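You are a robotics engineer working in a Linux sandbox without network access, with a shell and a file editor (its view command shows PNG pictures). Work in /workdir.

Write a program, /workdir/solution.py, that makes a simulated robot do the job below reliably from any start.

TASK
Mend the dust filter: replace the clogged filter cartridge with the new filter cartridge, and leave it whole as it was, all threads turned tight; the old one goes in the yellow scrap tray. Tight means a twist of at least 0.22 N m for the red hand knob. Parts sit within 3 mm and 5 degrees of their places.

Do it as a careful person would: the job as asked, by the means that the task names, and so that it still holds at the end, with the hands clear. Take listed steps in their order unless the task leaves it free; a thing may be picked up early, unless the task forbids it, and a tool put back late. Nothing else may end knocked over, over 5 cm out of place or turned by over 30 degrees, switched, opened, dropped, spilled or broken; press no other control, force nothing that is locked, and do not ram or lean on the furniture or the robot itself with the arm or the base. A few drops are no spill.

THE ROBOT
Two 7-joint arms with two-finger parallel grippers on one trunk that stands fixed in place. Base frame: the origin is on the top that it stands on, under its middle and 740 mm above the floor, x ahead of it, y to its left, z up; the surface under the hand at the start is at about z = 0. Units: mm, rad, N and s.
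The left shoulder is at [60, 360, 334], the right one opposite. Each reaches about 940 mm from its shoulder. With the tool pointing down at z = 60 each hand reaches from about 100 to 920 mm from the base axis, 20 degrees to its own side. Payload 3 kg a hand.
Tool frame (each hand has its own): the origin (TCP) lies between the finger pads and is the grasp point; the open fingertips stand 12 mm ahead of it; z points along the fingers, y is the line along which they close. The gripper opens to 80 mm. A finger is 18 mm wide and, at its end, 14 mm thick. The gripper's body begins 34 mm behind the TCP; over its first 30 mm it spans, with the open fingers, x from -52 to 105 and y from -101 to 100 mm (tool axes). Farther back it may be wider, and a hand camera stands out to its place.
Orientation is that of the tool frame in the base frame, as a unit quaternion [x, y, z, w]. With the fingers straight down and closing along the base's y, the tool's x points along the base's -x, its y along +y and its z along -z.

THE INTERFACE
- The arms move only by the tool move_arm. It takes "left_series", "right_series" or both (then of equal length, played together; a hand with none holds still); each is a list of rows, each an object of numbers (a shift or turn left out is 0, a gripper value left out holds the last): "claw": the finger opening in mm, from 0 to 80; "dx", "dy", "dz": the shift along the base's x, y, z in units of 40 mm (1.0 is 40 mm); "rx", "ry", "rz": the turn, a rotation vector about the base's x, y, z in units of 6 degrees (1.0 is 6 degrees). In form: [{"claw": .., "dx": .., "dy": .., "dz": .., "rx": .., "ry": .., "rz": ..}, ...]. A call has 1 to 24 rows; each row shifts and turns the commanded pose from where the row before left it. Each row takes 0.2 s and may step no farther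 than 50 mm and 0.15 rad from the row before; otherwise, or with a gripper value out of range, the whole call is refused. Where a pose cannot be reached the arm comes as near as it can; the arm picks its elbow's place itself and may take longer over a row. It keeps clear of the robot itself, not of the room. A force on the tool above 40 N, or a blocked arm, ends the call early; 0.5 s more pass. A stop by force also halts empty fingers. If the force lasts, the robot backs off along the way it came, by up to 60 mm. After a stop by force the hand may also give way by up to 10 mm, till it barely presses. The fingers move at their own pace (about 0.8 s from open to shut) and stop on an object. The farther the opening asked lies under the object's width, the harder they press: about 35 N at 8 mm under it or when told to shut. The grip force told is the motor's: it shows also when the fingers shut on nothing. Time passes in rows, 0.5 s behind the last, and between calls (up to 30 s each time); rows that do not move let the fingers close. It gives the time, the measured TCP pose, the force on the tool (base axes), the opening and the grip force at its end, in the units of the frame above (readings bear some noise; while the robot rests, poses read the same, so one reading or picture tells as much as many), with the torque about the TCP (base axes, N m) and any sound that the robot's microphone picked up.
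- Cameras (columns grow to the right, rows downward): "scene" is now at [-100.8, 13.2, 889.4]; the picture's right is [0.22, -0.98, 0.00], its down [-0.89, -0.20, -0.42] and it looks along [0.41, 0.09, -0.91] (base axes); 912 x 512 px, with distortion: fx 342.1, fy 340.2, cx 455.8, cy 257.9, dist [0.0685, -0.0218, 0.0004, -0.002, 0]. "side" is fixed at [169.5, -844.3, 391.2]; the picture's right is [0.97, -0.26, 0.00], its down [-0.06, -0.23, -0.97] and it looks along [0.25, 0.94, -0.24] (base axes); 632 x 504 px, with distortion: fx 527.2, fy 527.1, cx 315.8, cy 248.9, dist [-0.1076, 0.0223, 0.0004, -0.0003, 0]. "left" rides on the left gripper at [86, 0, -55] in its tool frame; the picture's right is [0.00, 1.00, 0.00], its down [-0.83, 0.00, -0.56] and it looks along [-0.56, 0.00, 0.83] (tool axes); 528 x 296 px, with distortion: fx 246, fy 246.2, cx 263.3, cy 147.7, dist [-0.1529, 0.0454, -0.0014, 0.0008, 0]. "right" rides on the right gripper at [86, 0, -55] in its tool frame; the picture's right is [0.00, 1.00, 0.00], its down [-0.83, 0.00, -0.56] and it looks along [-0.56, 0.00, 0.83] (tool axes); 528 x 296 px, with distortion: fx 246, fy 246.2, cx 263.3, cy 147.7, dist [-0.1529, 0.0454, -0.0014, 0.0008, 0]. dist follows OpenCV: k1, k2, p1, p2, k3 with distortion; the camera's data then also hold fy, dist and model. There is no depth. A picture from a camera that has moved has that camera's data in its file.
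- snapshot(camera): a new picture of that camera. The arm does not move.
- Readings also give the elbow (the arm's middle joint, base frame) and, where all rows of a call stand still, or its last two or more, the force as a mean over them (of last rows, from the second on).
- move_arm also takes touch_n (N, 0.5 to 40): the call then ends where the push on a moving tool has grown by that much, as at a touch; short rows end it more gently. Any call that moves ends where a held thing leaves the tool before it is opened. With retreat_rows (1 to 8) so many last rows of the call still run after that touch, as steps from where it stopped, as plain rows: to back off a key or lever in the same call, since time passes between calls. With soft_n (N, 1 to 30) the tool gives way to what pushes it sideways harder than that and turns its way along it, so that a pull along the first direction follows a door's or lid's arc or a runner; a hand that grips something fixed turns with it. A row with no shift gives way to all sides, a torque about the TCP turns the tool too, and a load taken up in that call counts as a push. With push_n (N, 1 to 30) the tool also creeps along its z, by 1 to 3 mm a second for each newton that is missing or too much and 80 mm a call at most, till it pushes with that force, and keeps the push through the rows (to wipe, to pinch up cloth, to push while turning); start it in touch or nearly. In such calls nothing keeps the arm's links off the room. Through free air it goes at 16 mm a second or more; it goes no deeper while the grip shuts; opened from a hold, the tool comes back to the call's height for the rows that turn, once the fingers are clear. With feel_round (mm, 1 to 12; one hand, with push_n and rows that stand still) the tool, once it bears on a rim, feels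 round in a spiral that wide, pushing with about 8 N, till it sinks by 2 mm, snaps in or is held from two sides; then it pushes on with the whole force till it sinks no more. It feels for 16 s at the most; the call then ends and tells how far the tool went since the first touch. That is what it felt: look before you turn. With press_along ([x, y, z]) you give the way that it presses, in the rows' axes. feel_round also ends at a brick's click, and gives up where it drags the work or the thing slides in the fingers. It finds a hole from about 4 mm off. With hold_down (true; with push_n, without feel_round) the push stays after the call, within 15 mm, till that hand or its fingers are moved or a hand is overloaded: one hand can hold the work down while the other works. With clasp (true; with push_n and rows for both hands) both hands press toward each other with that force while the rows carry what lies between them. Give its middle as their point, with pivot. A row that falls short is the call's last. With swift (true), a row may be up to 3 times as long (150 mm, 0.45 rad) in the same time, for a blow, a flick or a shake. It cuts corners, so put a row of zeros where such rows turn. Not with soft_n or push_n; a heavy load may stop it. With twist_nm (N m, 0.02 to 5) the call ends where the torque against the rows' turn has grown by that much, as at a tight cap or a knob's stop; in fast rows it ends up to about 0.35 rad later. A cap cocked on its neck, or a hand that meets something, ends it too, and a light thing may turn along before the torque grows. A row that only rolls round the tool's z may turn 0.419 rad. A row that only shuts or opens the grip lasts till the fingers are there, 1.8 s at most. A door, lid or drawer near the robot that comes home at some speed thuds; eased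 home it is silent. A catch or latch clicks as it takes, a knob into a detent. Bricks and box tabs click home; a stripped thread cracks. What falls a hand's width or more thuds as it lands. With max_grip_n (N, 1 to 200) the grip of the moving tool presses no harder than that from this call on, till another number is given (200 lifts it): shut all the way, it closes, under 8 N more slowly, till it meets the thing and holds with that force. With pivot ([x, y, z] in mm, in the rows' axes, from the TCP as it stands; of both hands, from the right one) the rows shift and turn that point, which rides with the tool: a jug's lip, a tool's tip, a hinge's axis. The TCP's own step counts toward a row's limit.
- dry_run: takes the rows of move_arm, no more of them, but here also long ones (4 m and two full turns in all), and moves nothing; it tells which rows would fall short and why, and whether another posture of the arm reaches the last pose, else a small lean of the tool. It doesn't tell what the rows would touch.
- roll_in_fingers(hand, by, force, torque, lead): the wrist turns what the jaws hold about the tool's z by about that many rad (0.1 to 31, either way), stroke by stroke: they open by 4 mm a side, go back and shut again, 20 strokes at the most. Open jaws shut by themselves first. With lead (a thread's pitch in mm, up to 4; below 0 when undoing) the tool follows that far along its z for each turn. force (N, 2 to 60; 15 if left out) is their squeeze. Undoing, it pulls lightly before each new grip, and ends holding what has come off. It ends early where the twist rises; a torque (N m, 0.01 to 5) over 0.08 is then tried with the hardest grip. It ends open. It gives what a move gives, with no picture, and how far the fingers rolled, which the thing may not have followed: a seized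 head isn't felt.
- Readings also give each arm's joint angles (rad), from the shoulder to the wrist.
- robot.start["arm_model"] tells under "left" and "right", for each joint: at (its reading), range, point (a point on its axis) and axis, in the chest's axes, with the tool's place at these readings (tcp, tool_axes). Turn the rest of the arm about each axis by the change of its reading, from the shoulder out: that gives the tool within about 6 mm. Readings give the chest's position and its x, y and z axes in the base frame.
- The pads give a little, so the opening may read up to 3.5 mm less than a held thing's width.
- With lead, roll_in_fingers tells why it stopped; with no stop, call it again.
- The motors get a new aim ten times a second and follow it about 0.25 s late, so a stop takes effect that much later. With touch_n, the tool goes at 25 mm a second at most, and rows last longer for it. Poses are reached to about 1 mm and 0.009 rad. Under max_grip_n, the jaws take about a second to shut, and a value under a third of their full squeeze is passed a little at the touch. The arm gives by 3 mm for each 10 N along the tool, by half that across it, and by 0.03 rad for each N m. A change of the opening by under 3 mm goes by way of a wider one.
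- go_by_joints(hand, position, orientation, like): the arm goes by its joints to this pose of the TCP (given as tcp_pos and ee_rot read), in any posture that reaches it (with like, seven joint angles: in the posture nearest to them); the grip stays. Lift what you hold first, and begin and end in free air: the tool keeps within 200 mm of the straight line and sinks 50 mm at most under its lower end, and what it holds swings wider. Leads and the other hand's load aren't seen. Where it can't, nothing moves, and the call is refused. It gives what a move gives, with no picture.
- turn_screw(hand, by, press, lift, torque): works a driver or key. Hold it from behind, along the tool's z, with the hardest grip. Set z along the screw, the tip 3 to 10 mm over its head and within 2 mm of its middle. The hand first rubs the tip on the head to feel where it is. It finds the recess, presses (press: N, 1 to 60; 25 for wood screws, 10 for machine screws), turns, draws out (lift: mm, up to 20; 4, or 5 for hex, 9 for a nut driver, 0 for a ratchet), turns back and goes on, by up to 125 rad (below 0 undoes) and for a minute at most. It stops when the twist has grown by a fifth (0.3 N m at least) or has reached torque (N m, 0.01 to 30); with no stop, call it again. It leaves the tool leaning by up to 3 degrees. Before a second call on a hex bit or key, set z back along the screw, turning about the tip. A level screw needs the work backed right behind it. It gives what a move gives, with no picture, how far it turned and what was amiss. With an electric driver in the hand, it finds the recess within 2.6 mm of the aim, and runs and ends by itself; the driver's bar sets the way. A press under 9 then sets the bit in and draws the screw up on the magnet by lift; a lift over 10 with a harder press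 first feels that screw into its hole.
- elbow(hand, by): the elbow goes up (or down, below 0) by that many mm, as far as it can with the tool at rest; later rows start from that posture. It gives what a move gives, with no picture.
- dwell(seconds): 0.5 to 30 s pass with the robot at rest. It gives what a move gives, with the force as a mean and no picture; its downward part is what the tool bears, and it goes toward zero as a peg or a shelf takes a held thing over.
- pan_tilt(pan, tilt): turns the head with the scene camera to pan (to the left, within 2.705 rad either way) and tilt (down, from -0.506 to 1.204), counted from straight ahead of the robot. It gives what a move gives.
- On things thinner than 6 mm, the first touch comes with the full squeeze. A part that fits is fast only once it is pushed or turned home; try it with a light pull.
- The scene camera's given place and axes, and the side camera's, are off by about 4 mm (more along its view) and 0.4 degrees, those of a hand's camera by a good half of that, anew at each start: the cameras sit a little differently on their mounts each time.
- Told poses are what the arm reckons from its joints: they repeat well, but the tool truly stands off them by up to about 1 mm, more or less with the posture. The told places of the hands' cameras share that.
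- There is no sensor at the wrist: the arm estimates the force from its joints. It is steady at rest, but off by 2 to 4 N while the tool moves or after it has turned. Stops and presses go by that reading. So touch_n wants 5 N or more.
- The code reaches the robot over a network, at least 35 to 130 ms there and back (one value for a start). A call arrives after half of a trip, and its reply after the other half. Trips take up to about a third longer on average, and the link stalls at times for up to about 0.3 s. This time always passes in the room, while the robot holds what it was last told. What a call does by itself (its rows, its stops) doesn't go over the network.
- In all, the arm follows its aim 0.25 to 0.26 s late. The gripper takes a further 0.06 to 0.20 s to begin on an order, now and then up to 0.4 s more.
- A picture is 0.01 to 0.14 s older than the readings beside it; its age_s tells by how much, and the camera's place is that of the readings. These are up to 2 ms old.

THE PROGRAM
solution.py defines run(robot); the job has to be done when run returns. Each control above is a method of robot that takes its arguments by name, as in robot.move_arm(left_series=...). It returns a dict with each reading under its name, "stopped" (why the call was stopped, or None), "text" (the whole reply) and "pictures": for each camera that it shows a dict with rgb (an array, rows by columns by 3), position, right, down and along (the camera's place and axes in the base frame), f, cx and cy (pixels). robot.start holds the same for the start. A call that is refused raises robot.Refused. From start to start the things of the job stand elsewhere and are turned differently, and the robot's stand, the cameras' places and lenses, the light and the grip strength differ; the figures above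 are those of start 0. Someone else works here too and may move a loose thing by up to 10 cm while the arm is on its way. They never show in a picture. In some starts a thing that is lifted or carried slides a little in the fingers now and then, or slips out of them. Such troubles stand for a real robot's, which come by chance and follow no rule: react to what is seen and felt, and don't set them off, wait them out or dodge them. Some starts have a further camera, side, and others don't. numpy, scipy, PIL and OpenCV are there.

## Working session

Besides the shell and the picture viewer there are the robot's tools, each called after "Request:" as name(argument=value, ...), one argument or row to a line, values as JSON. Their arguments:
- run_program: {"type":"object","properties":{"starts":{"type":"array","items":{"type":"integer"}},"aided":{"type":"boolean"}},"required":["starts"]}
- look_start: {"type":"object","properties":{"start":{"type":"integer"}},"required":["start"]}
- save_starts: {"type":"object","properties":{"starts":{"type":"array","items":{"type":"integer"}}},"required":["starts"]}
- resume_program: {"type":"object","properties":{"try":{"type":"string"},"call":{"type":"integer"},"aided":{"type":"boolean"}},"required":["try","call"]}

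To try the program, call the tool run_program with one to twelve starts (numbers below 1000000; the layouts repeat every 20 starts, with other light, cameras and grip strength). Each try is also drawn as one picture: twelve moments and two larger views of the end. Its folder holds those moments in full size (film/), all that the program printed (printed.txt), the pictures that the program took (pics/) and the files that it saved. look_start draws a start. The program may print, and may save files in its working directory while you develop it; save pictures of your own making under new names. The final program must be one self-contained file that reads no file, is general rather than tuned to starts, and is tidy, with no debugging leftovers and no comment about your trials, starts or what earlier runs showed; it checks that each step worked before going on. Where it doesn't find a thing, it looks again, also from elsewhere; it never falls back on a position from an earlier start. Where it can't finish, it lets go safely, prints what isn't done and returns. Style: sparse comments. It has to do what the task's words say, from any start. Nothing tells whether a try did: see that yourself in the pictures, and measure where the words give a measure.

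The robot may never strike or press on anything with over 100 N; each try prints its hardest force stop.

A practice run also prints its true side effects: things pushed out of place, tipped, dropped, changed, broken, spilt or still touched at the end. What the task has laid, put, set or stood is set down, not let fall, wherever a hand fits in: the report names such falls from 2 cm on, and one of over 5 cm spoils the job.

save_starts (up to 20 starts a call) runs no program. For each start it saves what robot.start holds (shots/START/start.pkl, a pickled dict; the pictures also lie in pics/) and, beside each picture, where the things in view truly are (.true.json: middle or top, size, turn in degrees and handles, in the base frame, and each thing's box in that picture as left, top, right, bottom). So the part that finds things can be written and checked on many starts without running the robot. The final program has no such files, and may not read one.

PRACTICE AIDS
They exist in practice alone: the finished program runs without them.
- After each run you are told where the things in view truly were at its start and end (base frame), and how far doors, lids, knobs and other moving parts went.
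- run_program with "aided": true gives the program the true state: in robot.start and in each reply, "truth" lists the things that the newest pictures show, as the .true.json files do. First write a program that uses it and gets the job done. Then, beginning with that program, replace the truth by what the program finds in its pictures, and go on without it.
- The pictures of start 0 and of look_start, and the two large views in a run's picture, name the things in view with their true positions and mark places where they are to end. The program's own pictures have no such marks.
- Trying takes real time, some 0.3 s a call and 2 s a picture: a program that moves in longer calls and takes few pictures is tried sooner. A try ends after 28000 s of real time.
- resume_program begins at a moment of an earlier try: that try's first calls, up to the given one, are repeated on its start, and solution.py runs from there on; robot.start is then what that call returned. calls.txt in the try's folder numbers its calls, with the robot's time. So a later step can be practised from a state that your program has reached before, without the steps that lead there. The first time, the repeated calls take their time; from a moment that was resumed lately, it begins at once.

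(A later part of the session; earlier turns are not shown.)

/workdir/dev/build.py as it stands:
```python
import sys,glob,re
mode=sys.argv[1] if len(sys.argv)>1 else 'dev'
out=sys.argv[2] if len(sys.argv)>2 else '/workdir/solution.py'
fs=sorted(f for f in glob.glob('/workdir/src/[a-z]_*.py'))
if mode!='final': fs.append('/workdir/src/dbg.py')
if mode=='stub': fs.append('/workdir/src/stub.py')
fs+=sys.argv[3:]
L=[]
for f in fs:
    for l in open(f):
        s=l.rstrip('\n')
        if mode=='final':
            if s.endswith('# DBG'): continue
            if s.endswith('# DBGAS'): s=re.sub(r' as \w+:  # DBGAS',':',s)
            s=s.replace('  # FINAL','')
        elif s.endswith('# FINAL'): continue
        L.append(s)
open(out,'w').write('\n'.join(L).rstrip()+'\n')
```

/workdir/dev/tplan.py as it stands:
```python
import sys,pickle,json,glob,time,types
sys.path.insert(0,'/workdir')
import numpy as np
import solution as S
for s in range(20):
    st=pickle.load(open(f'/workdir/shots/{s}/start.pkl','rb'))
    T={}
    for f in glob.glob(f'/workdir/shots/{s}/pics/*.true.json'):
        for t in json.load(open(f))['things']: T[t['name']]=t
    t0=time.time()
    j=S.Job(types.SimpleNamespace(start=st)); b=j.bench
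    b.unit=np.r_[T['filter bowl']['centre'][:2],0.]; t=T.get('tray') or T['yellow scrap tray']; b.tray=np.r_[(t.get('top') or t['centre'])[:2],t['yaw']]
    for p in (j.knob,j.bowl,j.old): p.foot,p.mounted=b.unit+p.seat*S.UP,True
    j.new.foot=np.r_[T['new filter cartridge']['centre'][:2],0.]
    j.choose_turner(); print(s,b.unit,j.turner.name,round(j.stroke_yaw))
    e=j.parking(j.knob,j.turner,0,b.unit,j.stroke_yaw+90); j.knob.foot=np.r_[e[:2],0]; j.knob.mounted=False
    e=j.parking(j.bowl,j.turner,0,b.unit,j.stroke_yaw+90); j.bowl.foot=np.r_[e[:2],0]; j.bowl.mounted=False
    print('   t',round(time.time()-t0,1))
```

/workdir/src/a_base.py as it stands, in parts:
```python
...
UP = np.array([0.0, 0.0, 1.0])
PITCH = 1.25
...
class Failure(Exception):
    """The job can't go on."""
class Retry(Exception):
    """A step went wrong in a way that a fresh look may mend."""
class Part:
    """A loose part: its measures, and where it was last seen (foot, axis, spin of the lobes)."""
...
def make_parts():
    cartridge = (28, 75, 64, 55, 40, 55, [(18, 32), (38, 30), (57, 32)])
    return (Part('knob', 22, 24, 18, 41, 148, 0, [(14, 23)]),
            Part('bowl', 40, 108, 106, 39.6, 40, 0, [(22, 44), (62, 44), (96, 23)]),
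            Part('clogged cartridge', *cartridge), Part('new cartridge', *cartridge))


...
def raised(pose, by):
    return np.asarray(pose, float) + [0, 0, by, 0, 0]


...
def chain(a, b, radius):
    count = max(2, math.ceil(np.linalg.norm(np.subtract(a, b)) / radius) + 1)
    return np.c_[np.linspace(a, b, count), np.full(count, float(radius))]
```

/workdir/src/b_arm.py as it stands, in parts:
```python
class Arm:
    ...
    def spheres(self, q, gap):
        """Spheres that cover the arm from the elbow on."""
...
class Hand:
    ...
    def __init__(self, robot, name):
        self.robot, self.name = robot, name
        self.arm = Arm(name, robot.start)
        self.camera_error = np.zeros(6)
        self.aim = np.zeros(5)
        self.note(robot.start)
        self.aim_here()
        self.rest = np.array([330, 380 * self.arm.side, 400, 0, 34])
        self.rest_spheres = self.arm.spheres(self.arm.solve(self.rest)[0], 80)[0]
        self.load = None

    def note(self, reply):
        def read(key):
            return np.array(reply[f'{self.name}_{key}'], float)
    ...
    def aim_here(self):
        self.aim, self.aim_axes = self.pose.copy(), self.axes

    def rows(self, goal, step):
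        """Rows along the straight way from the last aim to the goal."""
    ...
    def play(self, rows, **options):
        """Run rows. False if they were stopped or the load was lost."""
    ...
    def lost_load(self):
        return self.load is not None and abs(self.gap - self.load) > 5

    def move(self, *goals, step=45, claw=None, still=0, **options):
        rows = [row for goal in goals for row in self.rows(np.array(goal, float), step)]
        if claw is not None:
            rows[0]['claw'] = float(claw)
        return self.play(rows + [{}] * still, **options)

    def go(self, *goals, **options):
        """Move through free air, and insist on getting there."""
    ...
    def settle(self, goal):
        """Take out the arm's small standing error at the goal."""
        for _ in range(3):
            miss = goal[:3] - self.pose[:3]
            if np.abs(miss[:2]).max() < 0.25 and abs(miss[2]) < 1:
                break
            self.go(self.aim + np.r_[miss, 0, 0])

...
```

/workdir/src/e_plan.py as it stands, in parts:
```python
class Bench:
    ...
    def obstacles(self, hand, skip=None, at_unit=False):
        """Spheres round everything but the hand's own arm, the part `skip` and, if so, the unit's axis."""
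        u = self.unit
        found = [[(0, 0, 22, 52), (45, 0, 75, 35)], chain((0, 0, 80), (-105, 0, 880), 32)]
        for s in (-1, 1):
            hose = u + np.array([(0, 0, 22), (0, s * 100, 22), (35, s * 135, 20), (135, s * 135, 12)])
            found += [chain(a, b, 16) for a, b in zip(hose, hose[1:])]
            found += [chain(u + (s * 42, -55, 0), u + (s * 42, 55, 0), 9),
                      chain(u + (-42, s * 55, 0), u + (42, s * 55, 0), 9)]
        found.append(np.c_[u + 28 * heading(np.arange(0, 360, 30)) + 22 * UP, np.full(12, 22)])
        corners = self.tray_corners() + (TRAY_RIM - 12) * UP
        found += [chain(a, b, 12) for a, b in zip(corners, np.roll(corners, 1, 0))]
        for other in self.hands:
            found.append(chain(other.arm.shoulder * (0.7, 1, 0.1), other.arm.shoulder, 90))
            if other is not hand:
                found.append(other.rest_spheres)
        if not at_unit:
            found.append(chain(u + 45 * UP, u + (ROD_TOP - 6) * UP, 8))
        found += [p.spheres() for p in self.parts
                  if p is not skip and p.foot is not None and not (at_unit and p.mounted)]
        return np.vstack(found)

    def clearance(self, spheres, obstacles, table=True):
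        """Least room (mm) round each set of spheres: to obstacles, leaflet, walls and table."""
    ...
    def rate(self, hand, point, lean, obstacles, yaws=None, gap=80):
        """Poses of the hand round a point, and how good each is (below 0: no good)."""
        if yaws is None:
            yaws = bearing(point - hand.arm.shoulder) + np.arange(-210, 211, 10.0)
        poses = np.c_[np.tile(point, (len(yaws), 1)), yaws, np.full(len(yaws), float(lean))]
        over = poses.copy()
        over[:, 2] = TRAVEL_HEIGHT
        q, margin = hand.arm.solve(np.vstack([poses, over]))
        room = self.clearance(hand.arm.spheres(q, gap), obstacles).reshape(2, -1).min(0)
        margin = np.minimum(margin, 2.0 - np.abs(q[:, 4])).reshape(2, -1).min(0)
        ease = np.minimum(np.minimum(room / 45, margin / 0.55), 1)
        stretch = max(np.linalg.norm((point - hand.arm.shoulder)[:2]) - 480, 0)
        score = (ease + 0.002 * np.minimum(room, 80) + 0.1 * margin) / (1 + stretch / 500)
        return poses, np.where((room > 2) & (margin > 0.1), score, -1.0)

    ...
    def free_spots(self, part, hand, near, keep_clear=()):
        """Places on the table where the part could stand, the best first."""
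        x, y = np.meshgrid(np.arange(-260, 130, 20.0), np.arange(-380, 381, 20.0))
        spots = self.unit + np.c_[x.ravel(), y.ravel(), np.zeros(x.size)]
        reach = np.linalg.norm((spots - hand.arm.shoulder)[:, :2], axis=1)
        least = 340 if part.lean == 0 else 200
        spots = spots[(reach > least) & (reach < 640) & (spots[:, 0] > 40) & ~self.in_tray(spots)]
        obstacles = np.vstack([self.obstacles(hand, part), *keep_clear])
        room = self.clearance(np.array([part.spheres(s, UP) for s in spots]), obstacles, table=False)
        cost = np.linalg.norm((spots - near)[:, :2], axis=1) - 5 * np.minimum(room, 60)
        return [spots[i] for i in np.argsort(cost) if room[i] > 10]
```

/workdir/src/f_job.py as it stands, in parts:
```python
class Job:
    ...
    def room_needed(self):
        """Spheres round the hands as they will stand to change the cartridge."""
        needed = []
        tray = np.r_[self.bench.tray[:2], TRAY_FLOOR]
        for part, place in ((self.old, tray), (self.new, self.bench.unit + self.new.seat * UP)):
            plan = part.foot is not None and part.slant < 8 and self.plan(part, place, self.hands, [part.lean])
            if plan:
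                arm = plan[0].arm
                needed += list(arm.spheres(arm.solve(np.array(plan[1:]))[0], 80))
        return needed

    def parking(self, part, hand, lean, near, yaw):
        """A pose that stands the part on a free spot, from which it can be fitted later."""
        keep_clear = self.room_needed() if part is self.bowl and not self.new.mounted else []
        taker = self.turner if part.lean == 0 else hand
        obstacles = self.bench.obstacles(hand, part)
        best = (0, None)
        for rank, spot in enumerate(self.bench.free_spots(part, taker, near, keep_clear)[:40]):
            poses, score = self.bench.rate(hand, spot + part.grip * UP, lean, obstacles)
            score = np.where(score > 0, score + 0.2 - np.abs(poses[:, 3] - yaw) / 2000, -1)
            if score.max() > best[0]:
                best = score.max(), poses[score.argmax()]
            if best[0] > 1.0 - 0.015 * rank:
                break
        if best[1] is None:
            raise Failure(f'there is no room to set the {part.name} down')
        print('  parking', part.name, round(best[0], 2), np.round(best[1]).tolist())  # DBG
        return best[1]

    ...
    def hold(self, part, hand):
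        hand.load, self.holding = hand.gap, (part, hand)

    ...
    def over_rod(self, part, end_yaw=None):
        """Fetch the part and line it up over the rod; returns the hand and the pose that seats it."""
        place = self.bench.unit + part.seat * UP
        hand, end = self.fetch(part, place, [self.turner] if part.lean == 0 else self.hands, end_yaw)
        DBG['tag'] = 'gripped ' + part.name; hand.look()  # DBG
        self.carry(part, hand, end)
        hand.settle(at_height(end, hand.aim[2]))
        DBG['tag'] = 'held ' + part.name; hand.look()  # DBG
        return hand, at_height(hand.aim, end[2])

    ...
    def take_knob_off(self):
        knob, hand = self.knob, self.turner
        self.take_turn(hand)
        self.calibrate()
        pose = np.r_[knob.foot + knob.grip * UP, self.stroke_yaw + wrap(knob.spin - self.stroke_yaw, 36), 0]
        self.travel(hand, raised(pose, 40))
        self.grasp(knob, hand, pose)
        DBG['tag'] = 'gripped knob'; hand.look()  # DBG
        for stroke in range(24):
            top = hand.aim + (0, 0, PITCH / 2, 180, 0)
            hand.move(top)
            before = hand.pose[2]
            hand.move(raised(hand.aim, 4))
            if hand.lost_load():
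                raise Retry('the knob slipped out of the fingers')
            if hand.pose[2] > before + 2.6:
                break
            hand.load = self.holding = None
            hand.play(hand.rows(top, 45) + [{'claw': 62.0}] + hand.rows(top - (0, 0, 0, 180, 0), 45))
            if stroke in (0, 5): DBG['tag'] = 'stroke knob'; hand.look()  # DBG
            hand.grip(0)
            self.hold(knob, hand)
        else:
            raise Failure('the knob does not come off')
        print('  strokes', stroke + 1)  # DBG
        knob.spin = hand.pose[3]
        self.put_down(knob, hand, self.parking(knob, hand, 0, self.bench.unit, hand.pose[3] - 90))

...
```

Request:
run_program(
  starts=[1,6],
  aided=true,
)

```text
start 1: the program ran to its end; ended at 174 s after 117 calls; force stops 0; side effects: none; picture: runs/018_start1/film.png
truly, at the start (base frame, mm): new filter cartridge middle [278.0, -199.0, 38.0], turned 142.0 degrees; filter bowl middle [327.0, -88.0, 94.0], turned -90.0 degrees; red hand knob middle [327.0, -89.0, 160.0], turned -90.0 degrees; clogged filter cartridge middle [327.0, -88.0, 78.0], turned -90.0 degrees; tray top [180.0, 151.0, 4.0], turned -62.0 degrees; leaflet middle [600.0, -138.0, 133.0], turned -94.0 degrees
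truly, at the end (base frame, mm): new filter cartridge middle [278.0, -199.0, 38.0], turned 142.0 degrees; filter bowl middle [227.0, -8.0, 54.0], turned -131.0 degrees; red hand knob middle [367.0, 151.0, 12.0], turned -50.0 degrees; clogged filter cartridge middle [180.0, 151.0, 42.0], turned -172.0 degrees; tray top [180.0, 151.0, 4.0], turned -62.0 degrees; leaflet middle [600.0, -138.0, 133.0], turned -94.0 degrees; yellow scrap tray middle [180.0, 151.0, 18.0], turned -62.0 degrees
, 0.6, 1.4] T 0.2 g 80.1 q [0.9, 0.8, -0.0, 1.6, 0.4, 1.7, 0.4] {'touch_n': 10}  
    l 154.0 [326.7, -88.4, 104.7, -18.9, 54.8] e [0.1, 0.2, 1.1, 0.3, -0.2] F [-0.8, 0.6, 1.4] T 0.15 g 80.1 q [0.9, 0.8, -0.0, 1.6, 0.4, 1.7, 0.4]   
    l 154.8 [327.3, -87.2, 103.4, -18.8, 54.9] e [0.4, 1.0, 0.5, 0.4, -0.1] F [-1.9, -0.8, 1.4] T 0.02 g 80.1 q [0.9, 0.8, -0.0, 1.6, 0.4, 1.6, 0.4]   
    l 155.6 [326.7, -88.4, 104.3, -18.9, 54.8] e [0.1, 0.6, 0.8, 0.3, -0.2] F [-1.5, 0.8, -0.3] T 0.15 g 80.1 q [0.9, 0.8, -0.0, 1.6, 0.4, 1.6, 0.4]   
    l 157.2 [326.8, -88.3, 104.3, -18.9, 54.9] e [0.2, 0.7, 0.8, 0.3, -0.1] F [-0.9, 1.1, -0.8] T 0.18 g 54.6 q [0.9, 0.8, -0.0, 1.6, 0.4, 1.7, 0.4]   
    pic 15 left gripped clogged cartridge
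    l 159.6 [326.6, -88.0, 242.8, -18.8, 54.8] e [0.0, 1.0, -0.2, 0.4, -0.2] F [-0.6, 0.7, -3.7] T -0.01 g 54.6 q [0.8, 0.5, 0.0, 1.6, 0.4, 1.9, 0.5]   
    l 162.7 [179.9, 151.4, 243.1, -99.8, 55.0] e [-0.1, 0.4, 0.1, 0.4, -0.0] F [1.3, -0.7, -2.2] T 0.33 g 54.6 q [1.1, -0.2, 0.3, 2.6, -0.3, 1.6, -0.3]   
    pic 16 left held clogged cartridge
    l 165.0 [180.6, 151.0, 82.9, -100.1, 54.8] e [0.6, 0.0, -0.1, 0.1, -0.2] F [0.3, 0.6, -2.0] T 0.18 g 54.6 q [1.1, 0.2, 0.2, 2.6, -0.4, 1.2, -0.1]   
    l 166.6 [180.7, 150.9, 68.3, -100.1, 54.8] e [0.7, -0.1, 10.3, 0.1, -0.2] F [-0.5, -0.1, 0.9] T 0.01 g 54.6 q [1.1, 0.3, 0.2, 2.6, -0.4, 1.2, -0.1] {'touch_n': 7} stopped in row 1 (left hand): the force on the tool changed  
    l 167.7 [180.7, 150.9, 68.3, -100.0, 54.8] e [0.0, 0.0, 0.0, 0.1, 0.0] F [0.4, 0.1, 0.0] T 0.1 g 80.1 q [1.1, 0.3, 0.2, 2.6, -0.4, 1.2, -0.1]   
    l 168.9 [180.6, 151.6, 113.7, -100.1, 54.7] e [-0.1, 0.7, 0.4, -0.0, -0.1] F [2.0, 1.2, -1.9] T -0.01 g 80.1 q [1.1, 0.1, 0.2, 2.7, -0.4, 1.3, -0.1]   
    pic 17 left released clogged cartridge
STEP fit the new cartridge 0 146.0 168.9
  plan new cartridge 2.9 ('left', [278.0, -199.0, 64.0, -189.0, 55.0], [327.0, -88.0, 104.0, -39.0, 55.0])
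    l 170.7 [180.3, 152.5, 299.6, -100.1, 54.6] e [-0.4, 1.6, -0.4, -0.0, -0.1] F [1.4, 1.5, -1.7] T 0.1 g 80.1 q [1.1, -0.3, 0.3, 2.6, -0.3, 1.8, -0.4]   
   refused it found no way there; nothing moved
    l 173.7 [252.9, -177.7, 299.8, -183.8, 54.9] e [-4.9, 18.2, -0.2, 4.9, -0.1] F [0.7, 1.3, 0.1] T -0.11 g 80.1 q [1.1, 0.1, 0.4, 2.2, -1.2, 1.1, -1.0]   ['left hand out of reach, approached as far as the arm can: row 12 (row 12: the arm would meet the other arm; short by 19.0 mm and 0.087 rad)']
RETRY the left hand did not get through

start 6: the program ran to its end; ended at 137 s after 91 calls; force stops 0; side effects: df bowl is still touched; picture: runs/018_start6/film.png
truly, at the start (base frame, mm): new filter cartridge middle [243.0, -328.0, 38.0], turned -129.0 degrees; filter bowl middle [277.0, -38.0, 94.0], turned -90.0 degrees; red hand knob middle [277.0, -39.0, 160.0], turned -90.0 degrees; clogged filter cartridge middle [277.0, -38.0, 78.0], turned -90.0 degrees; tray top [292.0, 247.0, 4.0], turned -88.0 degrees; leaflet middle [552.0, -62.0, 133.0], turned -91.0 degrees
truly, at the end (base frame, mm): new filter cartridge middle [243.0, -328.0, 38.0], turned -129.0 degrees; filter bowl middle [128.0, 173.0, 232.0], turned -159.0 degrees; red hand knob middle [157.0, 81.0, 12.0], turned -88.0 degrees; clogged filter cartridge middle [277.0, -38.0, 78.0], turned -90.0 degrees; tray top [292.0, 247.0, 4.0], turned -88.0 degrees; yellow scrap tray middle [292.0, 247.0, 18.0], turned -88.0 degrees
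-0.2, -0.5, 0.0, 0.0] F [2.9, -0.1, -0.1] T 0.04 g 80.0 q [1.0, 0.3, 0.3, 2.5, -0.3, 0.3, -1.9]   
STEP take the bowl off 0 120.6 5.1
    r 122.4 [156.6, 82.1, 299.8, 197.7, -0.1] e [0.2, 0.6, -0.2, 0.1, 0.1] F [2.4, 0.2, 0.9] T -0.24 g 80.0 q [1.0, -0.3, 0.4, 2.4, 0.1, 1.0, -2.2]   
    r 123.8 [277.3, -38.4, 300.1, 206.0, 0.0] e [0.0, 0.0, 0.0, 0.0, 0.0] F [3.0, -0.2, 1.4] T -0.11 g 80.0 q [1.0, -0.5, 0.0, 2.6, 0.0, 1.0, -2.6] {'swing': [-0.0, -0.0, 0.0, 0.0, 0.0, -0.0, -0.0]}  
    r 125.2 [276.7, -37.0, 201.2, 206.0, 0.0] e [-0.3, 1.0, 0.2, 0.0, 0.0] F [1.9, 1.3, 1.9] T -0.12 g 80.0 q [1.0, -0.3, 0.0, 2.7, 0.0, 0.7, -2.6]   
    pic 11 right approach bowl
  truth {'name': 'filter bowl', 'centre': [277.0, -38.0, 94.0], 'yaw': -90.0, 'tilt': 0, 'foot_top_z': [40.0, 148.0]}
  plan clogged cartridge 3.23 ('left', [277.0, -38.0, 104.0, -41.0, 55.0], [292.0, 247.0, 68.0, -46.0, 55.0])
  plan new cartridge 3.32 ('right', [243.0, -328.0, 64.0, 30.0, 55.0], [277.0, -38.0, 104.0, 36.0, 55.0])
  parking bowl 1.07 [117.0, 182.0, 106.0, 134.0, 0.0]
    r 126.8 [276.2, -37.5, 175.6, 206.0, -0.1] e [-0.8, 0.5, -0.4, 0.0, -0.1] F [2.5, -0.9, 0.0] T -0.14 g 80.0 q [1.0, -0.2, 0.0, 2.8, 0.0, 0.6, -2.6]   
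    r 128.6 [276.4, -37.2, 145.4, 206.0, 0.0] e [-0.6, 0.8, -0.6, 0.0, 0.0] F [-1.1, 0.9, 1.0] T -0.11 g 80.0 q [1.0, -0.1, 0.0, 2.8, 0.0, 0.5, -2.6] {'touch_n': 10}  
    r 129.4 [277.6, -37.5, 146.6, 206.0, 0.0] e [0.0, 1.3, 0.0, 0.0, 0.0] F [-0.8, 1.3, 0.5] T -0.15 g 80.0 q [1.0, -0.1, 0.0, 2.8, 0.0, 0.5, -2.6]   
    r 130.2 [277.1, -38.7, 145.5, 206.0, 0.0] e [0.1, 0.6, -0.5, 0.0, 0.0] F [-0.3, 1.0, 0.4] T -0.02 g 80.0 q [1.0, -0.1, 0.0, 2.8, 0.0, 0.5, -2.6]   
    r 130.9 [276.0, -37.9, 146.8, 206.0, 0.0] e [-0.9, 0.7, 0.3, 0.0, 0.0] F [0.2, 0.6, 1.1] T 0.01 g 80.0 q [1.0, -0.1, 0.0, 2.8, 0.0, 0.5, -2.6]   
    r 132.3 [276.0, -37.9, 146.7, 206.0, 0.0] e [-0.9, 0.7, 0.2, 0.0, 0.0] F [0.5, 1.1, 1.4] T 0.03 g 39.5 q [1.0, -0.1, 0.0, 2.8, 0.0, 0.5, -2.6]   
    pic 12 right gripped bowl
    r 134.6 [276.5, -38.3, 285.0, 206.0, 0.0] e [-0.4, 0.3, 0.0, 0.0, 0.0] F [-1.5, 2.0, 1.9] T 0.07 g 39.5 q [1.0, -0.4, 0.0, 2.6, 0.0, 0.9, -2.6]   
    r 137.4 [127.5, 173.7, 285.0, 137.3, 0.2] e [10.5, -8.3, 0.0, 3.3, 0.2] F [0.2, 0.8, 0.3] T -0.03 g 39.5 q [1.0, 0.0, 0.4, 2.2, -0.0, 0.9, -0.9]   ['right hand out of reach, approached as far as the arm can: row 11 (row 11: the arm would meet the other arm; short by 14.0 mm and 0.052 rad)']
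RETRY the right hand did not get through
```

```bash
cd /workdir; sed 's/\.0\b//g' runs/018_start1/printed.txt | cut -c1-190 | head -60
```

```text
STEP find the filter, the tray and the new cartridge 0 0 0
    r 1.9 [330.4, -200.1, 399.5, -0.1, 33.7] e [0.4, -0.1, -0.5, -0.1, -0.3] F [-0.3, -0.3, -0.5] T 0.1 g 80.1 q [0.2, -0.4, 0.2, 2.3, 0.3, 1.8, 0.3]   
    pic 1 right survey
    l 1.9 [329.9, 199.8, 400.5, -0.1, 33.7] e [-0.1, -0.2, 0.5, -0.1, -0.3] F [1.1, -2.1, -0.8] T -0.12 g 80.1 q [0.4, -0.4, 0, 2.3, 0.2, 1.8, 0.4]   
    pic 2 left survey
    pic 3 scene survey
turner right 0.574214645071919
STEP take the knob off 0 1.9 1.9
    l 3.7 [329.9, 380.4, 399.9, 0.2, 33.8] e [0, 0, 0, 0, 0] F [1.2, -1.6, -1.8] T -0.08 g 80.1 q [-0.1, -0.5, 0, 2.4, -0, 1.9, -0.1] {'swing': [-0, -0, -0, -0, 0, -0, 0]}  
    l 4.7 [330.1, 380.1, 399.9, -0.2, 34.1] e [0.1, 0.1, -0.1, -0.2, 0.1] F [-0.1, -2.3, -1.8] T -0.02 g 80.1 q [-0.1, -0.5, 0, 2.4, -0, 1.9, -0.1]   
    r 9 [327, -87.4, 299.6, 180.8, -0.2] e [0, 0, 0, 0, 0] F [5, -3.3, -2.5] T -0.37 g 80.1 q [0.8, -0.5, 0, 2.6, 0, 1, -2.4] {'swing': [-0, 0, 0, -0, 0, 0, -0]}  
    r 10.2 [326.9, -88.5, 236.5, 180.3, 0.2] e [-0.1, -0.5, 0.5, -0.2, 0.2] F [4.9, -3.4, -1.9] T 0.04 g 80.1 q [0.8, -0.4, 0, 2.7, 0, 0.8, -2.4]   
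    pic 4 right calib
    r 11.8 [327.2, -89.1, 201.5, 90.3, 0.2] e [0.2, -1.1, 0.5, -0.3, 0.2] F [3.6, -1.4, -2] T 0.08 g 80.1 q [0.5, -0.3, 0.3, 2.8, 0.1, 0.7, -0.9]   
    pic 5 right calib
    r 13.5 [326.5, -88.7, 201, 0.2, 0.1] e [-0.5, -0.7, 0, -0.3, 0.1] F [-0.3, -0.1, -0.9] T 0.18 g 80.1 q [0.3, -0.3, 0.5, 2.8, 0.3, 0.7, 0.6]   
    pic 6 right calib
    r 14.3 [326.9, -87.9, 206.7, 0.3, 0.1] e [-0.1, 0.1, 0.7, -0.2, 0.1] F [-1.1, -0.7, -0.1] T 0.19 g 80.1 q [0.3, -0.3, 0.5, 2.7, 0.3, 0.7, 0.6]   
    r 15.3 [327.1, -89.4, 206.3, 17.7, 0.2] e [0.1, -1.4, 0.3, -0.3, 0.2] F [0.7, -0.8, -0.2] T 0.07 g 80.1 q [0.4, -0.3, 0.5, 2.8, 0.2, 0.7, 0.3]   
    r 16.3 [326.6, -88.5, 196.4, 17.6, 0.2] e [-0.4, -0.5, 0.4, -0.4, 0.2] F [1, -1, -0.4] T 0.17 g 80.1 q [0.4, -0.3, 0.5, 2.8, 0.2, 0.7, 0.3]   
    r 18.1 [326.6, -88.5, 166.9, 17.6, 0.2] e [-0.4, -0.5, 0.9, -0.4, 0.2] F [-1, 0, 0.1] T 0.01 g 80.1 q [0.3, -0.2, 0.5, 2.8, 0.2, 0.6, 0.4] {'touch_n': 10}  
    r 18.9 [327, -87.6, 165.9, 17.6, 0.2] e [-0.4, -0.1, 0.8, -0.4, 0.2] F [-0.8, -0.1, 0.4] T -0.03 g 80.1 q [0.3, -0.2, 0.5, 2.8, 0.2, 0.6, 0.4]   
    r 19.6 [326.9, -87.7, 165.9, 17.6, 0.1] e [-0.5, 0.2, 0.7, -0.4, 0.1] F [-0.6, -0.4, 0.7] T -0.04 g 80.1 q [0.3, -0.2, 0.5, 2.8, 0.2, 0.6, 0.4]   
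    r 20.4 [327.7, -89.3, 165.9, 17.6, 0.2] e [0.2, -1.1, 0.6, -0.4, 0.2] F [-0.4, 1, 0.7] T -0.05 g 80.1 q [0.3, -0.2, 0.5, 2.8, 0.2, 0.6, 0.4]   
    r 22.1 [327.3, -88.1, 165.7, 17.7, 0.1] e [-0.2, 0.1, 0.4, -0.3, 0.1] F [-2.1, 4.9, -0.6] T -0.03 g 41.8 q [0.3, -0.2, 0.5, 2.8, 0.2, 0.6, 0.4]   
    pic 7 right gripped knob
    r 24.3 [326.5, -88.1, 166.3, 197.8, 0.1] e [-1, 0.1, 0.4, -0.2, 0.1] F [0.4, 0.6, -0.7] T -0.19 g 41.8 q [0.7, -0.2, 0.1, 2.8, 0, 0.5, -2.7]   
    r 25.1 [326.5, -88.1, 166.3, 197.9, 0.1] e [-1, 0.1, -3.6, -0.1, 0.1] F [3.4, 3.7, -11.9] T -0.22 g 41.8 q [0.7, -0.2, 0.1, 2.8, 0, 0.5, -2.7]   
    r 27.9 [327.6, -88.7, 166.5, 17.4, 0.2] e [0.1, -0.5, 0.6, -0.6, 0.2] F [-0.7, 0.6, 0.1] T 0.09 g 61.9 q [0.4, -0.2, 0.5, 2.8, 0.2, 0.6, 0.4]   
    pic 8 right stroke knob
    r 29.6 [327.4, -87.7, 166.4, 17.8, 0.1] e [-0.1, 0.5, 0.5, -0.2, 0.1] F [-0.1, 3.2, 0.5] T 0.05 g 41.8 q [0.4, -0.2, 0.5, 2.8, 0.2, 0.6, 0.4]   
    r 31.8 [326.6, -88.2, 166.9, 197.8, 0.2] e [-0.9, 0, 0.4, -0.2, 0.2] F [0.4, 0.3, -2] T -0.24 g 41.8 q [0.7, -0.2, 0.1, 2.8, 0, 0.5, -2.7]   
    r 32.6 [326.6, -88.3, 166.9, 197.8, 0.2] e [-0.9, -0.1, -3.6, -0.2, 0.2] F [3.6, 4.2, -13.1] T -0.29 g 41.8 q [0.7, -0.2, 0.1, 2.8, 0, 0.5, -2.7]   
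    r 35.8 [327.7, -89.4, 167.5, 17.2, 0.2] e [0.2, -1.2, 1, -0.8, 0.2] F [-0.5, -0.5, -0.3] T -0.01 g 61.9 q [0.4, -0.2, 0.5, 2.8, 0.2, 0.6, 0.4]   
    r 37.4 [327.1, -88.2, 167.3, 17.8, 0.3] e [-0.4, 0, 0.8, -0.2, 0.3] F [-3.4, 0.4, 0] T -0.03 g 41.8 q [0.4, -0.2, 0.5, 2.8, 0.2, 0.6, 0.4]   
    r 39.6 [326.7, -87.9, 168, 197.9, 0.2] e [-0.8, 0.3, 0.8, -0.1, 0.2] F [0.8, 0.4, -1.1] T -0.21 g 41.8 q [0.7, -0.2, 0.1, 2.8, 0, 0.5, -2.7]   
    r 40.4 [326.7, -87.9, 168, 197.8, 0.2] e [-0.8, 0.3, -3.2, -0.2, 0.2] F [4.3, 3.1, -12.2] T -0.24 g 41.8 q [0.7, -0.2, 0.1, 2.8, 0, 0.5, -2.7]   
    r 43.4 [328, -88.8, 168.4, 17.4, 0] e [0.5, -0.6, 1.2, -0.6, 0] F [-0.7, -1.2, -0.9] T -0.08 g 61.9 q [0.4, -0.2, 0.4, 2.8, 0.2, 0.6, 0.4]   
    r 45 [327.6, -87.8, 168.6, 17.8, 0] e [0.1, 0.4, 1.4, -0.2, 0] F [0.2, 1.5, -0.9] T -0.03 g 41.7 q [0.4, -0.2, 0.4, 2.8, 0.2, 0.6, 0.4]   
    r 47.3 [326.3, -88.4, 169.1, 197.9, 0] e [-1.2, -0.2, 1.3, -0.1, 0] F [0.8, 0.9, -2.5] T -0.37 g 41.7 q [0.8, -0.2, 0, 2.8, 0, 0.6, -2.7]   
    r 48 [326.3, -88.4, 169.2, 197.9, 0] e [-1.2, -0.2, -2.6, -0.1, 0] F [3.7, 4.2, -13.7] T -0.35 g 41.7 q [0.8, -0.2, 0, 2.8, 0, 0.6, -2.7]   
    r 50.8 [327.4, -88.6, 169, 17.1, -0.1] e [-0.1, -0.4, 1.2, -0.9, -0.1] F [-1.2, 0.2, -0.4] T -0.07 g 61.5 q [0.3, -0.2, 0.5, 2.8, 0.2, 0.6, 0.4]   
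    r 52.3 [327.1, -88.2, 169.1, 17.6, -0.1] e [-0.4, 0, 1.3, -0.4, -0.1] F [1.1, 4.4, 0.6] T -0.12 g 41.7 q [0.3, -0.2, 0.5, 2.8, 0.2, 0.6, 0.4]   
    r 54.5 [326.8, -88, 169.6, 197.9, 0.2] e [-0.7, 0.2, 1.2, -0.1, 0.2] F [0.8, 0.7, -2.9] T -0.23 g 41.7 q [0.7, -0.2, 0.1, 2.8, 0, 0.5, -2.7]   
    r 55.2 [326.8, -88.1, 169.6, 197.9, 0.1] e [-0.7, 0.1, -2.8, -0.1, 0.1] F [3.9, 4, -13.8] T -0.21 g 41.7 q [0.7, -0.2, 0.1, 2.8, 0, 0.5, -2.7]   
    r 58 [327.7, -88.7, 169.8, 17.2, 0.1] e [0.2, -0.5, 1.4, -0.8, 0.1] F [-0.7, -0.5, -1.3] T -0.1 g 61.5 q [0.3, -0.2, 0.5, 2.8, 0.2, 0.6, 0.4]   
    r 59.7 [327.5, -87.6, 169.8, 17.8, 0] e [0, 0.6, 1.4, -0.2, 0] F [1.1, 1.6, -0.8] T -0.04 g 41.7 q [0.4, -0.2, 0.5, 2.8, 0.2, 0.6, 0.4]   
    r 61.9 [326.4, -88.5, 170.6, 197.6, 0.3] e [-1.1, -0.3, 1.6, -0.4, 0.3] F [-1.2, 0.5, -2.1] T -0.25 g 41.7 q [0.7, -0.2, 0.1, 2.8, 0, 0.6, -2.7]   
    r 62.7 [326.4, -88.5, 170.6, 197.6, 0.3] e [-1.1, -0.3, -2.4, -0.4, 0.3] F [2.2, 3.9, -13.5] T -0.28 g 41.7 q [0.7, -0.2, 0.1, 2.8, 0, 0.6, -2.7]   
    r 65.6 [327.8, -89.2, 170.2, 17.4, 0.1] e [0.3, -1, 1.2, -0.6, 0.1] F [-0.3, 0.8, -0.3] T -0.06 g 61.5 q [0.4, -0.2, 0.5, 2.8, 0.2, 0.6, 0.4]   
    pic 9 right stroke knob
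    r 67.5 [327.2, -88.2, 170.3, 17.8, 0.1] e [-0.3, 0, 1.3, -0.2, 0.1] F [1.7, 2.9, 0.1] T -0.08 g 41.7 q [0.4, -0.2, 0.5, 2.8, 0.2, 0.6, 0.4]   
    r 69.7 [326.5, -87.9, 171, 197.8, 0.2] e [-1, 0.3, 1.3, -0.2, 0.2] F [0.7, 0.3, -2.3] T -0.19 g 41.7 q [0.8, -0.2, 0, 2.8, 0, 0.6, -2.7]   
    r 70.4 [326.5, -87.9, 171, 197.7, 0.2] e [-1, 0.3, -2.7, -0.3, 0.2] F [3.6, 3.4, -13.1] T -0.16 g 41.7 q [0.8, -0.2, 0, 2.8, 0, 0.6, -2.7]   
    r 73.2 [327.7, -88.7, 171, 17.4, 0.2] e [0.2, -0.5, 1.3, -0.6, 0.2] F [-0.5, 0.4, -0.3] T -0.11 g 61.5 q [0.3, -0.2, 0.5, 2.8, 0.2, 0.6, 0.4]   
    r 74.9 [327.4, -87.6, 171.3, 17.6, 0] e [-0.1, 0.6, 1.6, -0.4, 0] F [1.2, 2.9, -0.1] T -0.28 g 41.7 q [0.3, -0.2, 0.5, 2.8, 0.2, 0.6, 0.4]   
    r 77.3 [326.3, -88.3, 172, 197.8, 0.2] e [-1.2, -0.1, 1.7, -0.2, 0.2] F [0.9, -0.6, -2.8] T -0.38 g 41.7 q [0.7, -0.2, 0.1, 2.8, 0, 0.6, -2.7]   
    r 78 [326.3, -88.3, 172, 197.8, 0.2] e [-1.2, -0.1, -2.3, -0.2, 0.2] F [4.1, 3.6, -13.6] T -0.37 g 41.7 q [0.7, -0.2, 0.1, 2.8, 0, 0.6, -2.7]   
    r 81 [327.3, -89.4, 171.6, 17.5, 0.2] e [-0.2, -1.2, 1.3, -0.5, 0.2] F [-1.2, -0.2, -0.5] T -0.05 g 61.5 q [0.3, -0.2, 0.5, 2.8, 0.2, 0.6, 0.4]   
    r 82.7 [327.2, -88.2, 171.7, 17.8, 0.2] e [-0.3, 0, 1.4, -0.2, 0.2] F [-4.2, 1.5, 0] T 0 g 41.7 q [0.4, -0.2, 0.5, 2.8, 0.2, 0.6, 0.4]   
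```

View /workdir/runs/018_start6/film.png

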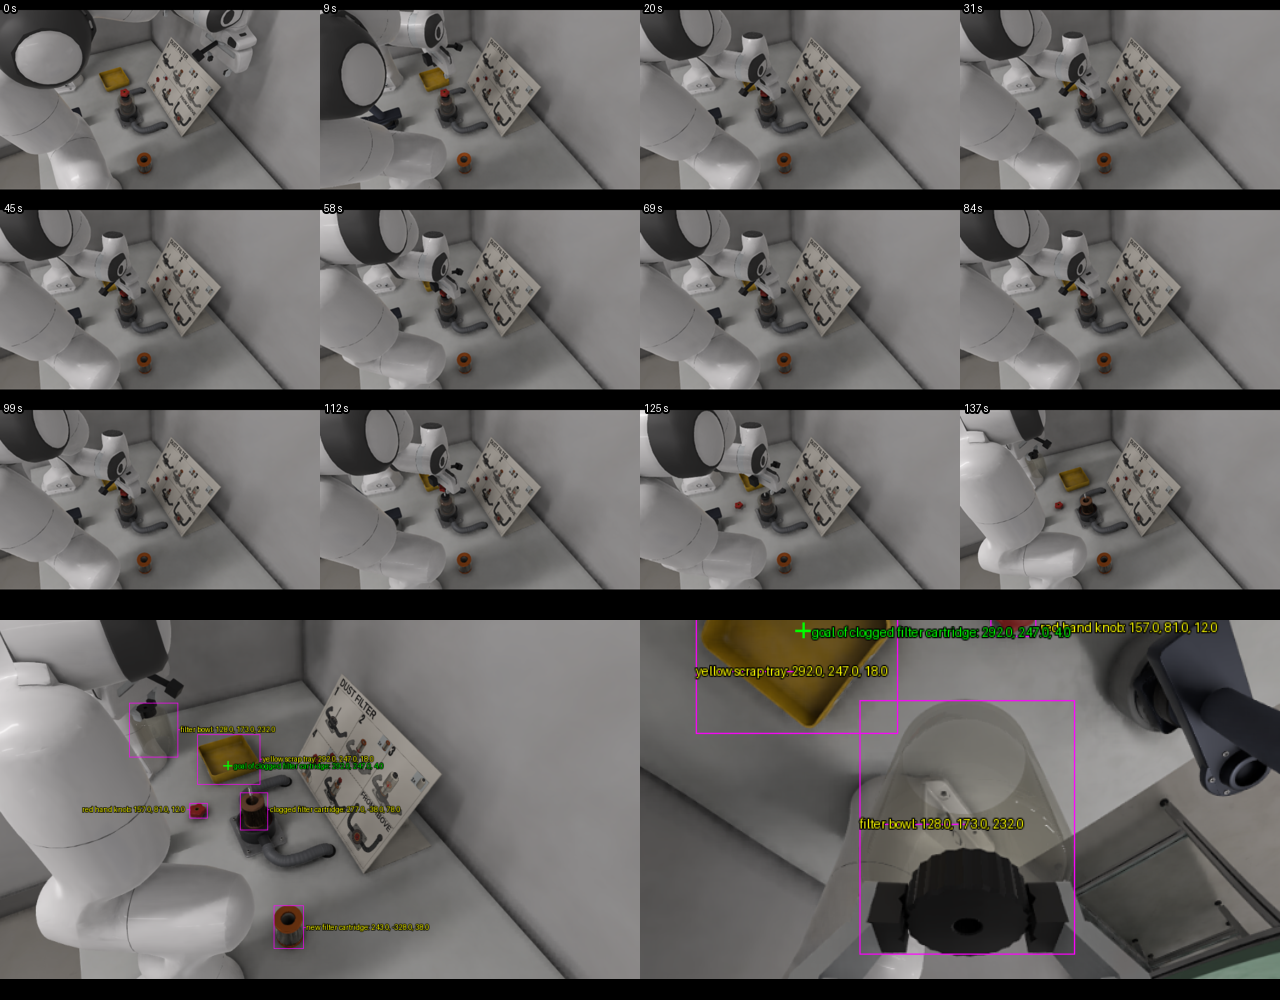

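```bash
cd /workdir; python3 - <<'E'
s=open('src/e_plan.py').read()
s=s.replace("""            found.append(chain(other.arm.shoulder * (0.7, 1, 0.1), other.arm.shoulder, 90))
            if other is not hand:
                found.append(other.rest_spheres)
""","""            found.append(chain(other.arm.shoulder * (0.7, 1, 0.1), other.arm.shoulder, 90))
            if other is not hand:
                found += [other.rest_spheres + (0, 0, 0, 20), [(*other.arm.shoulder, 155)]]
""")
s=s.replace("""        stretch = max(np.linalg.norm((point - hand.arm.shoulder)[:2]) - 480, 0)
""","""        for spot in hand.barred:
            margin[(np.linalg.norm(poses[:, :2] - spot[:2], axis=1) < 50) & (np.abs(poses[:, 3] - spot[3]) < 25)] = -1
        stretch = max(np.linalg.norm((point - hand.arm.shoulder)[:2]) - 450, 0)
""")
s=s.replace("/ (1 + stretch / 500)","/ (1 + stretch / 350)")
s=s.replace("room = self.clearance(np.array([part.spheres(s, UP) for s in spots]), obstacles, table=False)",
"room = self.clearance(np.array([part.spheres(s, UP) for s in spots]), obstacles, table=False)")
open('src/e_plan.py','w').write(s)
s=open('src/b_arm.py').read()
s=s.replace("""        self.load = None

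    def note""","""        self.load = None
        self.barred = []

    def note""",1)
s=s.replace("""            self.aim_here()
            raise Retry""","""            self.aim_here()
            if done:
                self.barred.append(goals[-1])
            raise Retry""")
s=s.replace("""        for _ in range(3):
            miss = goal[:3] - self.pose[:3]
            if np.abs(miss[:2]).max() < 0.25 and abs(miss[2]) < 1:
                break
            self.go(self.aim + np.r_[miss, 0, 0])""","""        for _ in range(4):
            miss = goal[:3] - self.pose[:3]
            if np.linalg.norm(miss[:2]) < 0.5 and abs(miss[2]) < 1.2:
                break
            self.go(self.aim + np.r_[miss / 2, 0, 0])""")
open('src/b_arm.py','w').write(s)
s=open('src/f_job.py').read()
a=s.index("        for stroke in range(24):"); b=s.index("        else:\n            raise Failure('the knob does not come off')")
s=s[:a]+"""        for stroke in range(24):
            top, before = hand.aim + (0, 0, PITCH / 2, 180, 0), hand.pose[2]
            hand.move(top, raised(top, 4))
            if hand.lost_load():
                raise Retry('the knob slipped out of the fingers')
            if hand.pose[2] > before + 3:
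                break
            hand.load = self.holding = None
            hand.play(hand.rows(top, 45) + [{'claw': 62.0}] + hand.rows(top - (0, 0, 0, 180, 0), 45) + [{'claw': 0.0}])
            self.hold(knob, hand)
"""+s[b:]
open('src/f_job.py','w').write(s)
E
python3 dev/build.py stub; OMP_NUM_THREADS=1 python3 dev/tplan.py 2>&1 | cut -c1-150 | sed 's/\.0\b//g; s/cartridge//; s/parking //; s/plan //' | grep -v "   t " | tr -d ' ' | paste - - - - -
```

```text
0[327.12.0.]right9	knob1.1[187,52,18,-17,0]	clogged3.17('left',[327,12,104,27,55],[316,268,68,30,55])	new3.83('right',[254,-293,64,19,55],[327,12,104,24,55])	bowl1.19[227,132,106,91,0]
1[327.-88.0.]right1	knob0.84[207,-8,18,107,0]	clogged2.98('left',[327,-88,104,-19,55],[180,151,68,-20,55])	new2.66('right',[278,-199,64,-43,55],[327,-88,104,-34,55])	bowl1.03[387,152,106,87,0]
2[227.-38.0.]right18	knob1.08[127,122,18,102,0]	clogged2.9('left',[227,-38,104,-37,55],[282,290,68,-78,55])	new2.93('right',[199,-266,64,34,55],[227,-38,104,33,55])	bowl1.17[207,142,106,104,0]
3[277.-88.0.]right6	knob0.85[337,152,18,42,0]	clogged2.9('left',[277,-88,104,-24,55],[139,177,68,-97,55])	new2.15('right',[193,-229,64,-25,55],[277,-88,104,-19,55])	bowl1.01[197,32,106,81,0]
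4[277.12.0.]right15	knob0.61[157,-28,18,154,0]	clogged2.91('left',[277,12,104,-58,55],[127,155,68,-72,55])	new3.85('right',[247,-203,64,20,55],[277,12,104,20,55])	bowl0.72[277,212,106,109,0]
5[327.-88.0.]right1	knob0.9[187,12,18,41,0]	clogged2.94('left',[327,-88,104,-29,55],[249,175,68,-74,55])	new3.04('right',[208,-281,64,18,55],[327,-88,104,26,55])	bowl1.04[407,132,106,95,0]
6[277.-38.0.]right11	knob1.07[157,82,18,198,0]	clogged3.21('left',[277,-38,104,-31,55],[292,247,68,-46,55])	new3.32('right',[243,-328,64,30,55],[277,-38,104,36,55])	bowl0.71[157,2,106,125,0]
7[327.-88.0.]right1	knob0.84[207,-8,18,97,0]	clogged2.97('left',[327,-88,104,-29,55],[238,159,68,-28,55])	new4.72('right',[314,-463,64,-52,55],[327,-88,104,26,55])	bowl1.04[407,132,106,95,0]
8[327.112.0.]right15	knob1.01[187,112,18,-15,0]	clogged3.18('left',[327,112,104,-33,55],[329,418,68,-28,55])	new3.67('right',[190,-194,64,52,55],[327,112,104,30,55])	bowl0.87[227,-8,106,95,0]
9[327.12.0.]right9	knob0.96[167,32,18,215,0]	clogged2.97('left',[327,12,104,-22,55],[219,235,68,2,55])	new4.17('right',[337,-219,64,-43,55],[327,12,104,-36,55])	bowl0.93[107,112,106,104,0]
10[227.-38.0.]right18	knob1.08[127,122,18,102,0]	clogged2.82('left',[227,-38,104,-37,55],[296,260,68,-103,55])	new0None	bowl0.89[127,42,106,191,0]
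11[327.-38.0.]right5	knob1.12[207,62,18,-9,0]	clogged3.09('left',[327,-38,104,-46,55],[362,262,68,-78,55])	new3.65('right',[256,-353,64,12,55],[327,-38,104,20,55])	bowl0.9[107,122,106,94,0]
12[327.-88.0.]right1	knob0.84[207,-8,18,97,0]	clogged3.02('left',[327,-88,104,-19,55],[246,157,68,-17,55])	new2.52('right',[43,-160,64,65,55],[327,-88,104,66,55])	bowl0.97[127,52,106,71,0]
13[327.-88.0.]right1	knob0.87[207,12,18,108,0]	clogged2.91('left',[327,-88,104,-29,55],[232,179,68,-36,55])	new2.93('right',[265,-215,64,-35,55],[327,-88,104,-34,55])	bowl1.04[407,132,106,95,0]
14[277.-88.0.]right6	knob0.91[317,152,18,53,0]	clogged2.86('left',[277,-88,104,-24,55],[134,102,68,-34,55])	new2.17('right',[129,-172,64,100,55],[277,-88,104,101,55])	bowl0.53[257,232,106,112,0]
15[327.12.0.]right9	knob1.1[187,52,18,-17,0]	clogged3.14('left',[327,12,104,-103,55],[379,308,68,-99,55])	new4.54('right',[322,-315,64,40,55],[327,12,104,44,55])	bowl0.98[227,172,106,103,0]
16[327.12.0.]right9	knob1.1[187,52,18,-17,0]	clogged3.14('left',[327,12,104,-103,55],[403,328,68,-105,55])	new3.6('right',[217,-249,64,35,55],[327,12,104,34,55])	bowl0.98[227,172,106,103,0]
17[327.12.0.]right9	knob1.1[187,52,18,-17,0]	clogged3.19('left',[327,12,104,-52,55],[299,294,68,-55,55])	new2.7('right',[168,-252,64,45,55],[327,12,104,44,55])	bowl1.19[227,132,106,91,0]
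18[227.-38.0.]right18	knob0.85[127,102,18,92,0]	clogged3.04('left',[227,-38,104,-37,55],[267,237,68,-41,55])	new3.35('right',[230,-248,64,33,55],[227,-38,104,33,55])	Traceback(mostrecentcalllast):
File"/workdir/dev/tplan.py",line17,in<module>	e=j.parking(j.bowl,j.turner,0,b.unit,j.stroke_yaw+90);j.bowl.foot=np.r_[e[:2],0];j.bowl.mounted=False	File"/workdir/solution.py",line523,inparking	raiseFailure(f'thereisnoroomtosetthe{part.name}down')	solution.Failure:thereisnoroomtosetthebowldown
```

```bash
cd /workdir; python3 - <<'E'
s=open('src/a_base.py').read()
s=s.replace("Part('bowl', 40, 108, 106, 39.6, 40, 0,","Part('bowl', 40, 108, 108, 39.6, 40, 30,")
open('src/a_base.py','w').write(s)
s=open('src/e_plan.py').read()
s=s.replace("least = 340 if part.lean == 0 else 200","least = max(340 - 200 * math.sin(math.radians(part.lean)), 210)")
open('src/e_plan.py','w').write(s)
s=open('src/f_job.py').read()
s=s.replace("taker = self.turner if part.lean == 0 else hand","taker = self.turner if part in (self.knob, self.bowl) else hand")
s=s.replace("[self.turner] if part.lean == 0 else self.hands, end_yaw)","self.hands if part is self.new else [self.turner], end_yaw)")
s=s.replace("""        needed = []
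        tray""","""        needed = []
        foot, self.bowl.foot = self.bowl.foot, None
        tray""")
s=s.replace("""        return needed
""","""        self.bowl.foot = foot
        return needed
""")
open('src/f_job.py','w').write(s)
E
sed -i 's/j.parking(j.bowl,j.turner,0,b.unit,j.stroke_yaw+90)/j.parking(j.bowl,j.turner,30,b.unit,45)/' dev/tplan.py
python3 dev/build.py stub; OMP_NUM_THREADS=1 python3 dev/tplan.py 2>&1 | cut -c1-150 | sed 's/\.0\b//g; s/cartridge//; s/parking //; s/plan //' | grep -v "   t " | tr -d ' ' | paste - - - - - | awk '{print $1,$4,$5}'
```

```text
0[327.12.0.]right9 new3.83('right',[254,-293,64,19,55],[327,12,104,24,55]) bowl1.01[187,-88,108,55,30]
1[327.-88.0.]right1 new2.84('right',[278,-199,64,-33,55],[327,-88,104,-34,55]) bowl0.87[207,-108,108,40,30]
2[227.-38.0.]right18 new2.93('right',[199,-266,64,34,55],[227,-38,104,33,55]) bowl1.11[127,42,108,61,30]
3[277.-88.0.]right6 new2.7('right',[193,-229,64,25,55],[277,-88,104,21,55]) bowl1[157,-48,108,103,30]
4[277.12.0.]right15 new3.85('right',[247,-203,64,20,55],[277,12,104,20,55]) bowl0.84[177,-108,108,65,30]
5[327.-88.0.]right1 new3.04('right',[208,-281,64,18,55],[327,-88,104,26,55]) bowl0.92[187,-88,108,45,30]
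6[277.-38.0.]right11 new3.32('right',[243,-328,64,30,55],[277,-38,104,36,55]) bowl1.01[157,-18,108,14,30]
7[327.-88.0.]right1 new4.72('right',[314,-463,64,-52,55],[327,-88,104,26,55]) bowl0.87[207,-108,108,40,30]
8[327.112.0.]right15 new3.67('right',[190,-194,64,52,55],[327,112,104,30,55]) bowl1.4[207,-8,108,67,30]
9[327.12.0.]right9 new4.17('right',[337,-219,64,-43,55],[327,12,104,-36,55]) bowl1.01[187,-88,108,55,30]
10[227.-38.0.]right18 new1.79('left',[97,-99,64,-5,55],[227,-38,104,-27,55]) bowl1.11[127,42,108,61,30]
11[327.-38.0.]right5 new3.65('right',[256,-353,64,12,55],[327,-38,104,20,55]) bowl1.08[167,-58,108,60,30]
12[327.-88.0.]right1 new2.52('right',[43,-160,64,65,55],[327,-88,104,66,55]) bowl0.94[347,-348,108,2,30]
13[327.-88.0.]right1 new3.14('right',[265,-215,64,-35,55],[327,-88,104,-34,55]) bowl0.91[167,-88,108,59,30]
14[277.-88.0.]right6 new3.02('right',[129,-172,64,70,55],[277,-88,104,71,55]) bowl0.9[337,-328,108,7,30]
15[327.12.0.]right9 new4.54('right',[322,-315,64,40,55],[327,12,104,44,55]) bowl0.91[187,-108,108,53,30]
16[327.12.0.]right9 new3.6('right',[217,-249,64,35,55],[327,12,104,34,55]) bowl1.09[227,172,108,-7,30]
17[327.12.0.]right9 new2.7('right',[168,-252,64,45,55],[327,12,104,44,55]) bowl1.14[207,-68,108,63,30]
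18[227.-38.0.]right18 new3.35('right',[230,-248,64,33,55],[227,-38,104,33,55]) bowl0.67[107,-78,108,51,30]
19[327.12.0.]right9 new4.68('right',[325,-250,64,43,55],[327,12,104,44,55]) bowl1.01[187,-88,108,55,30]
```

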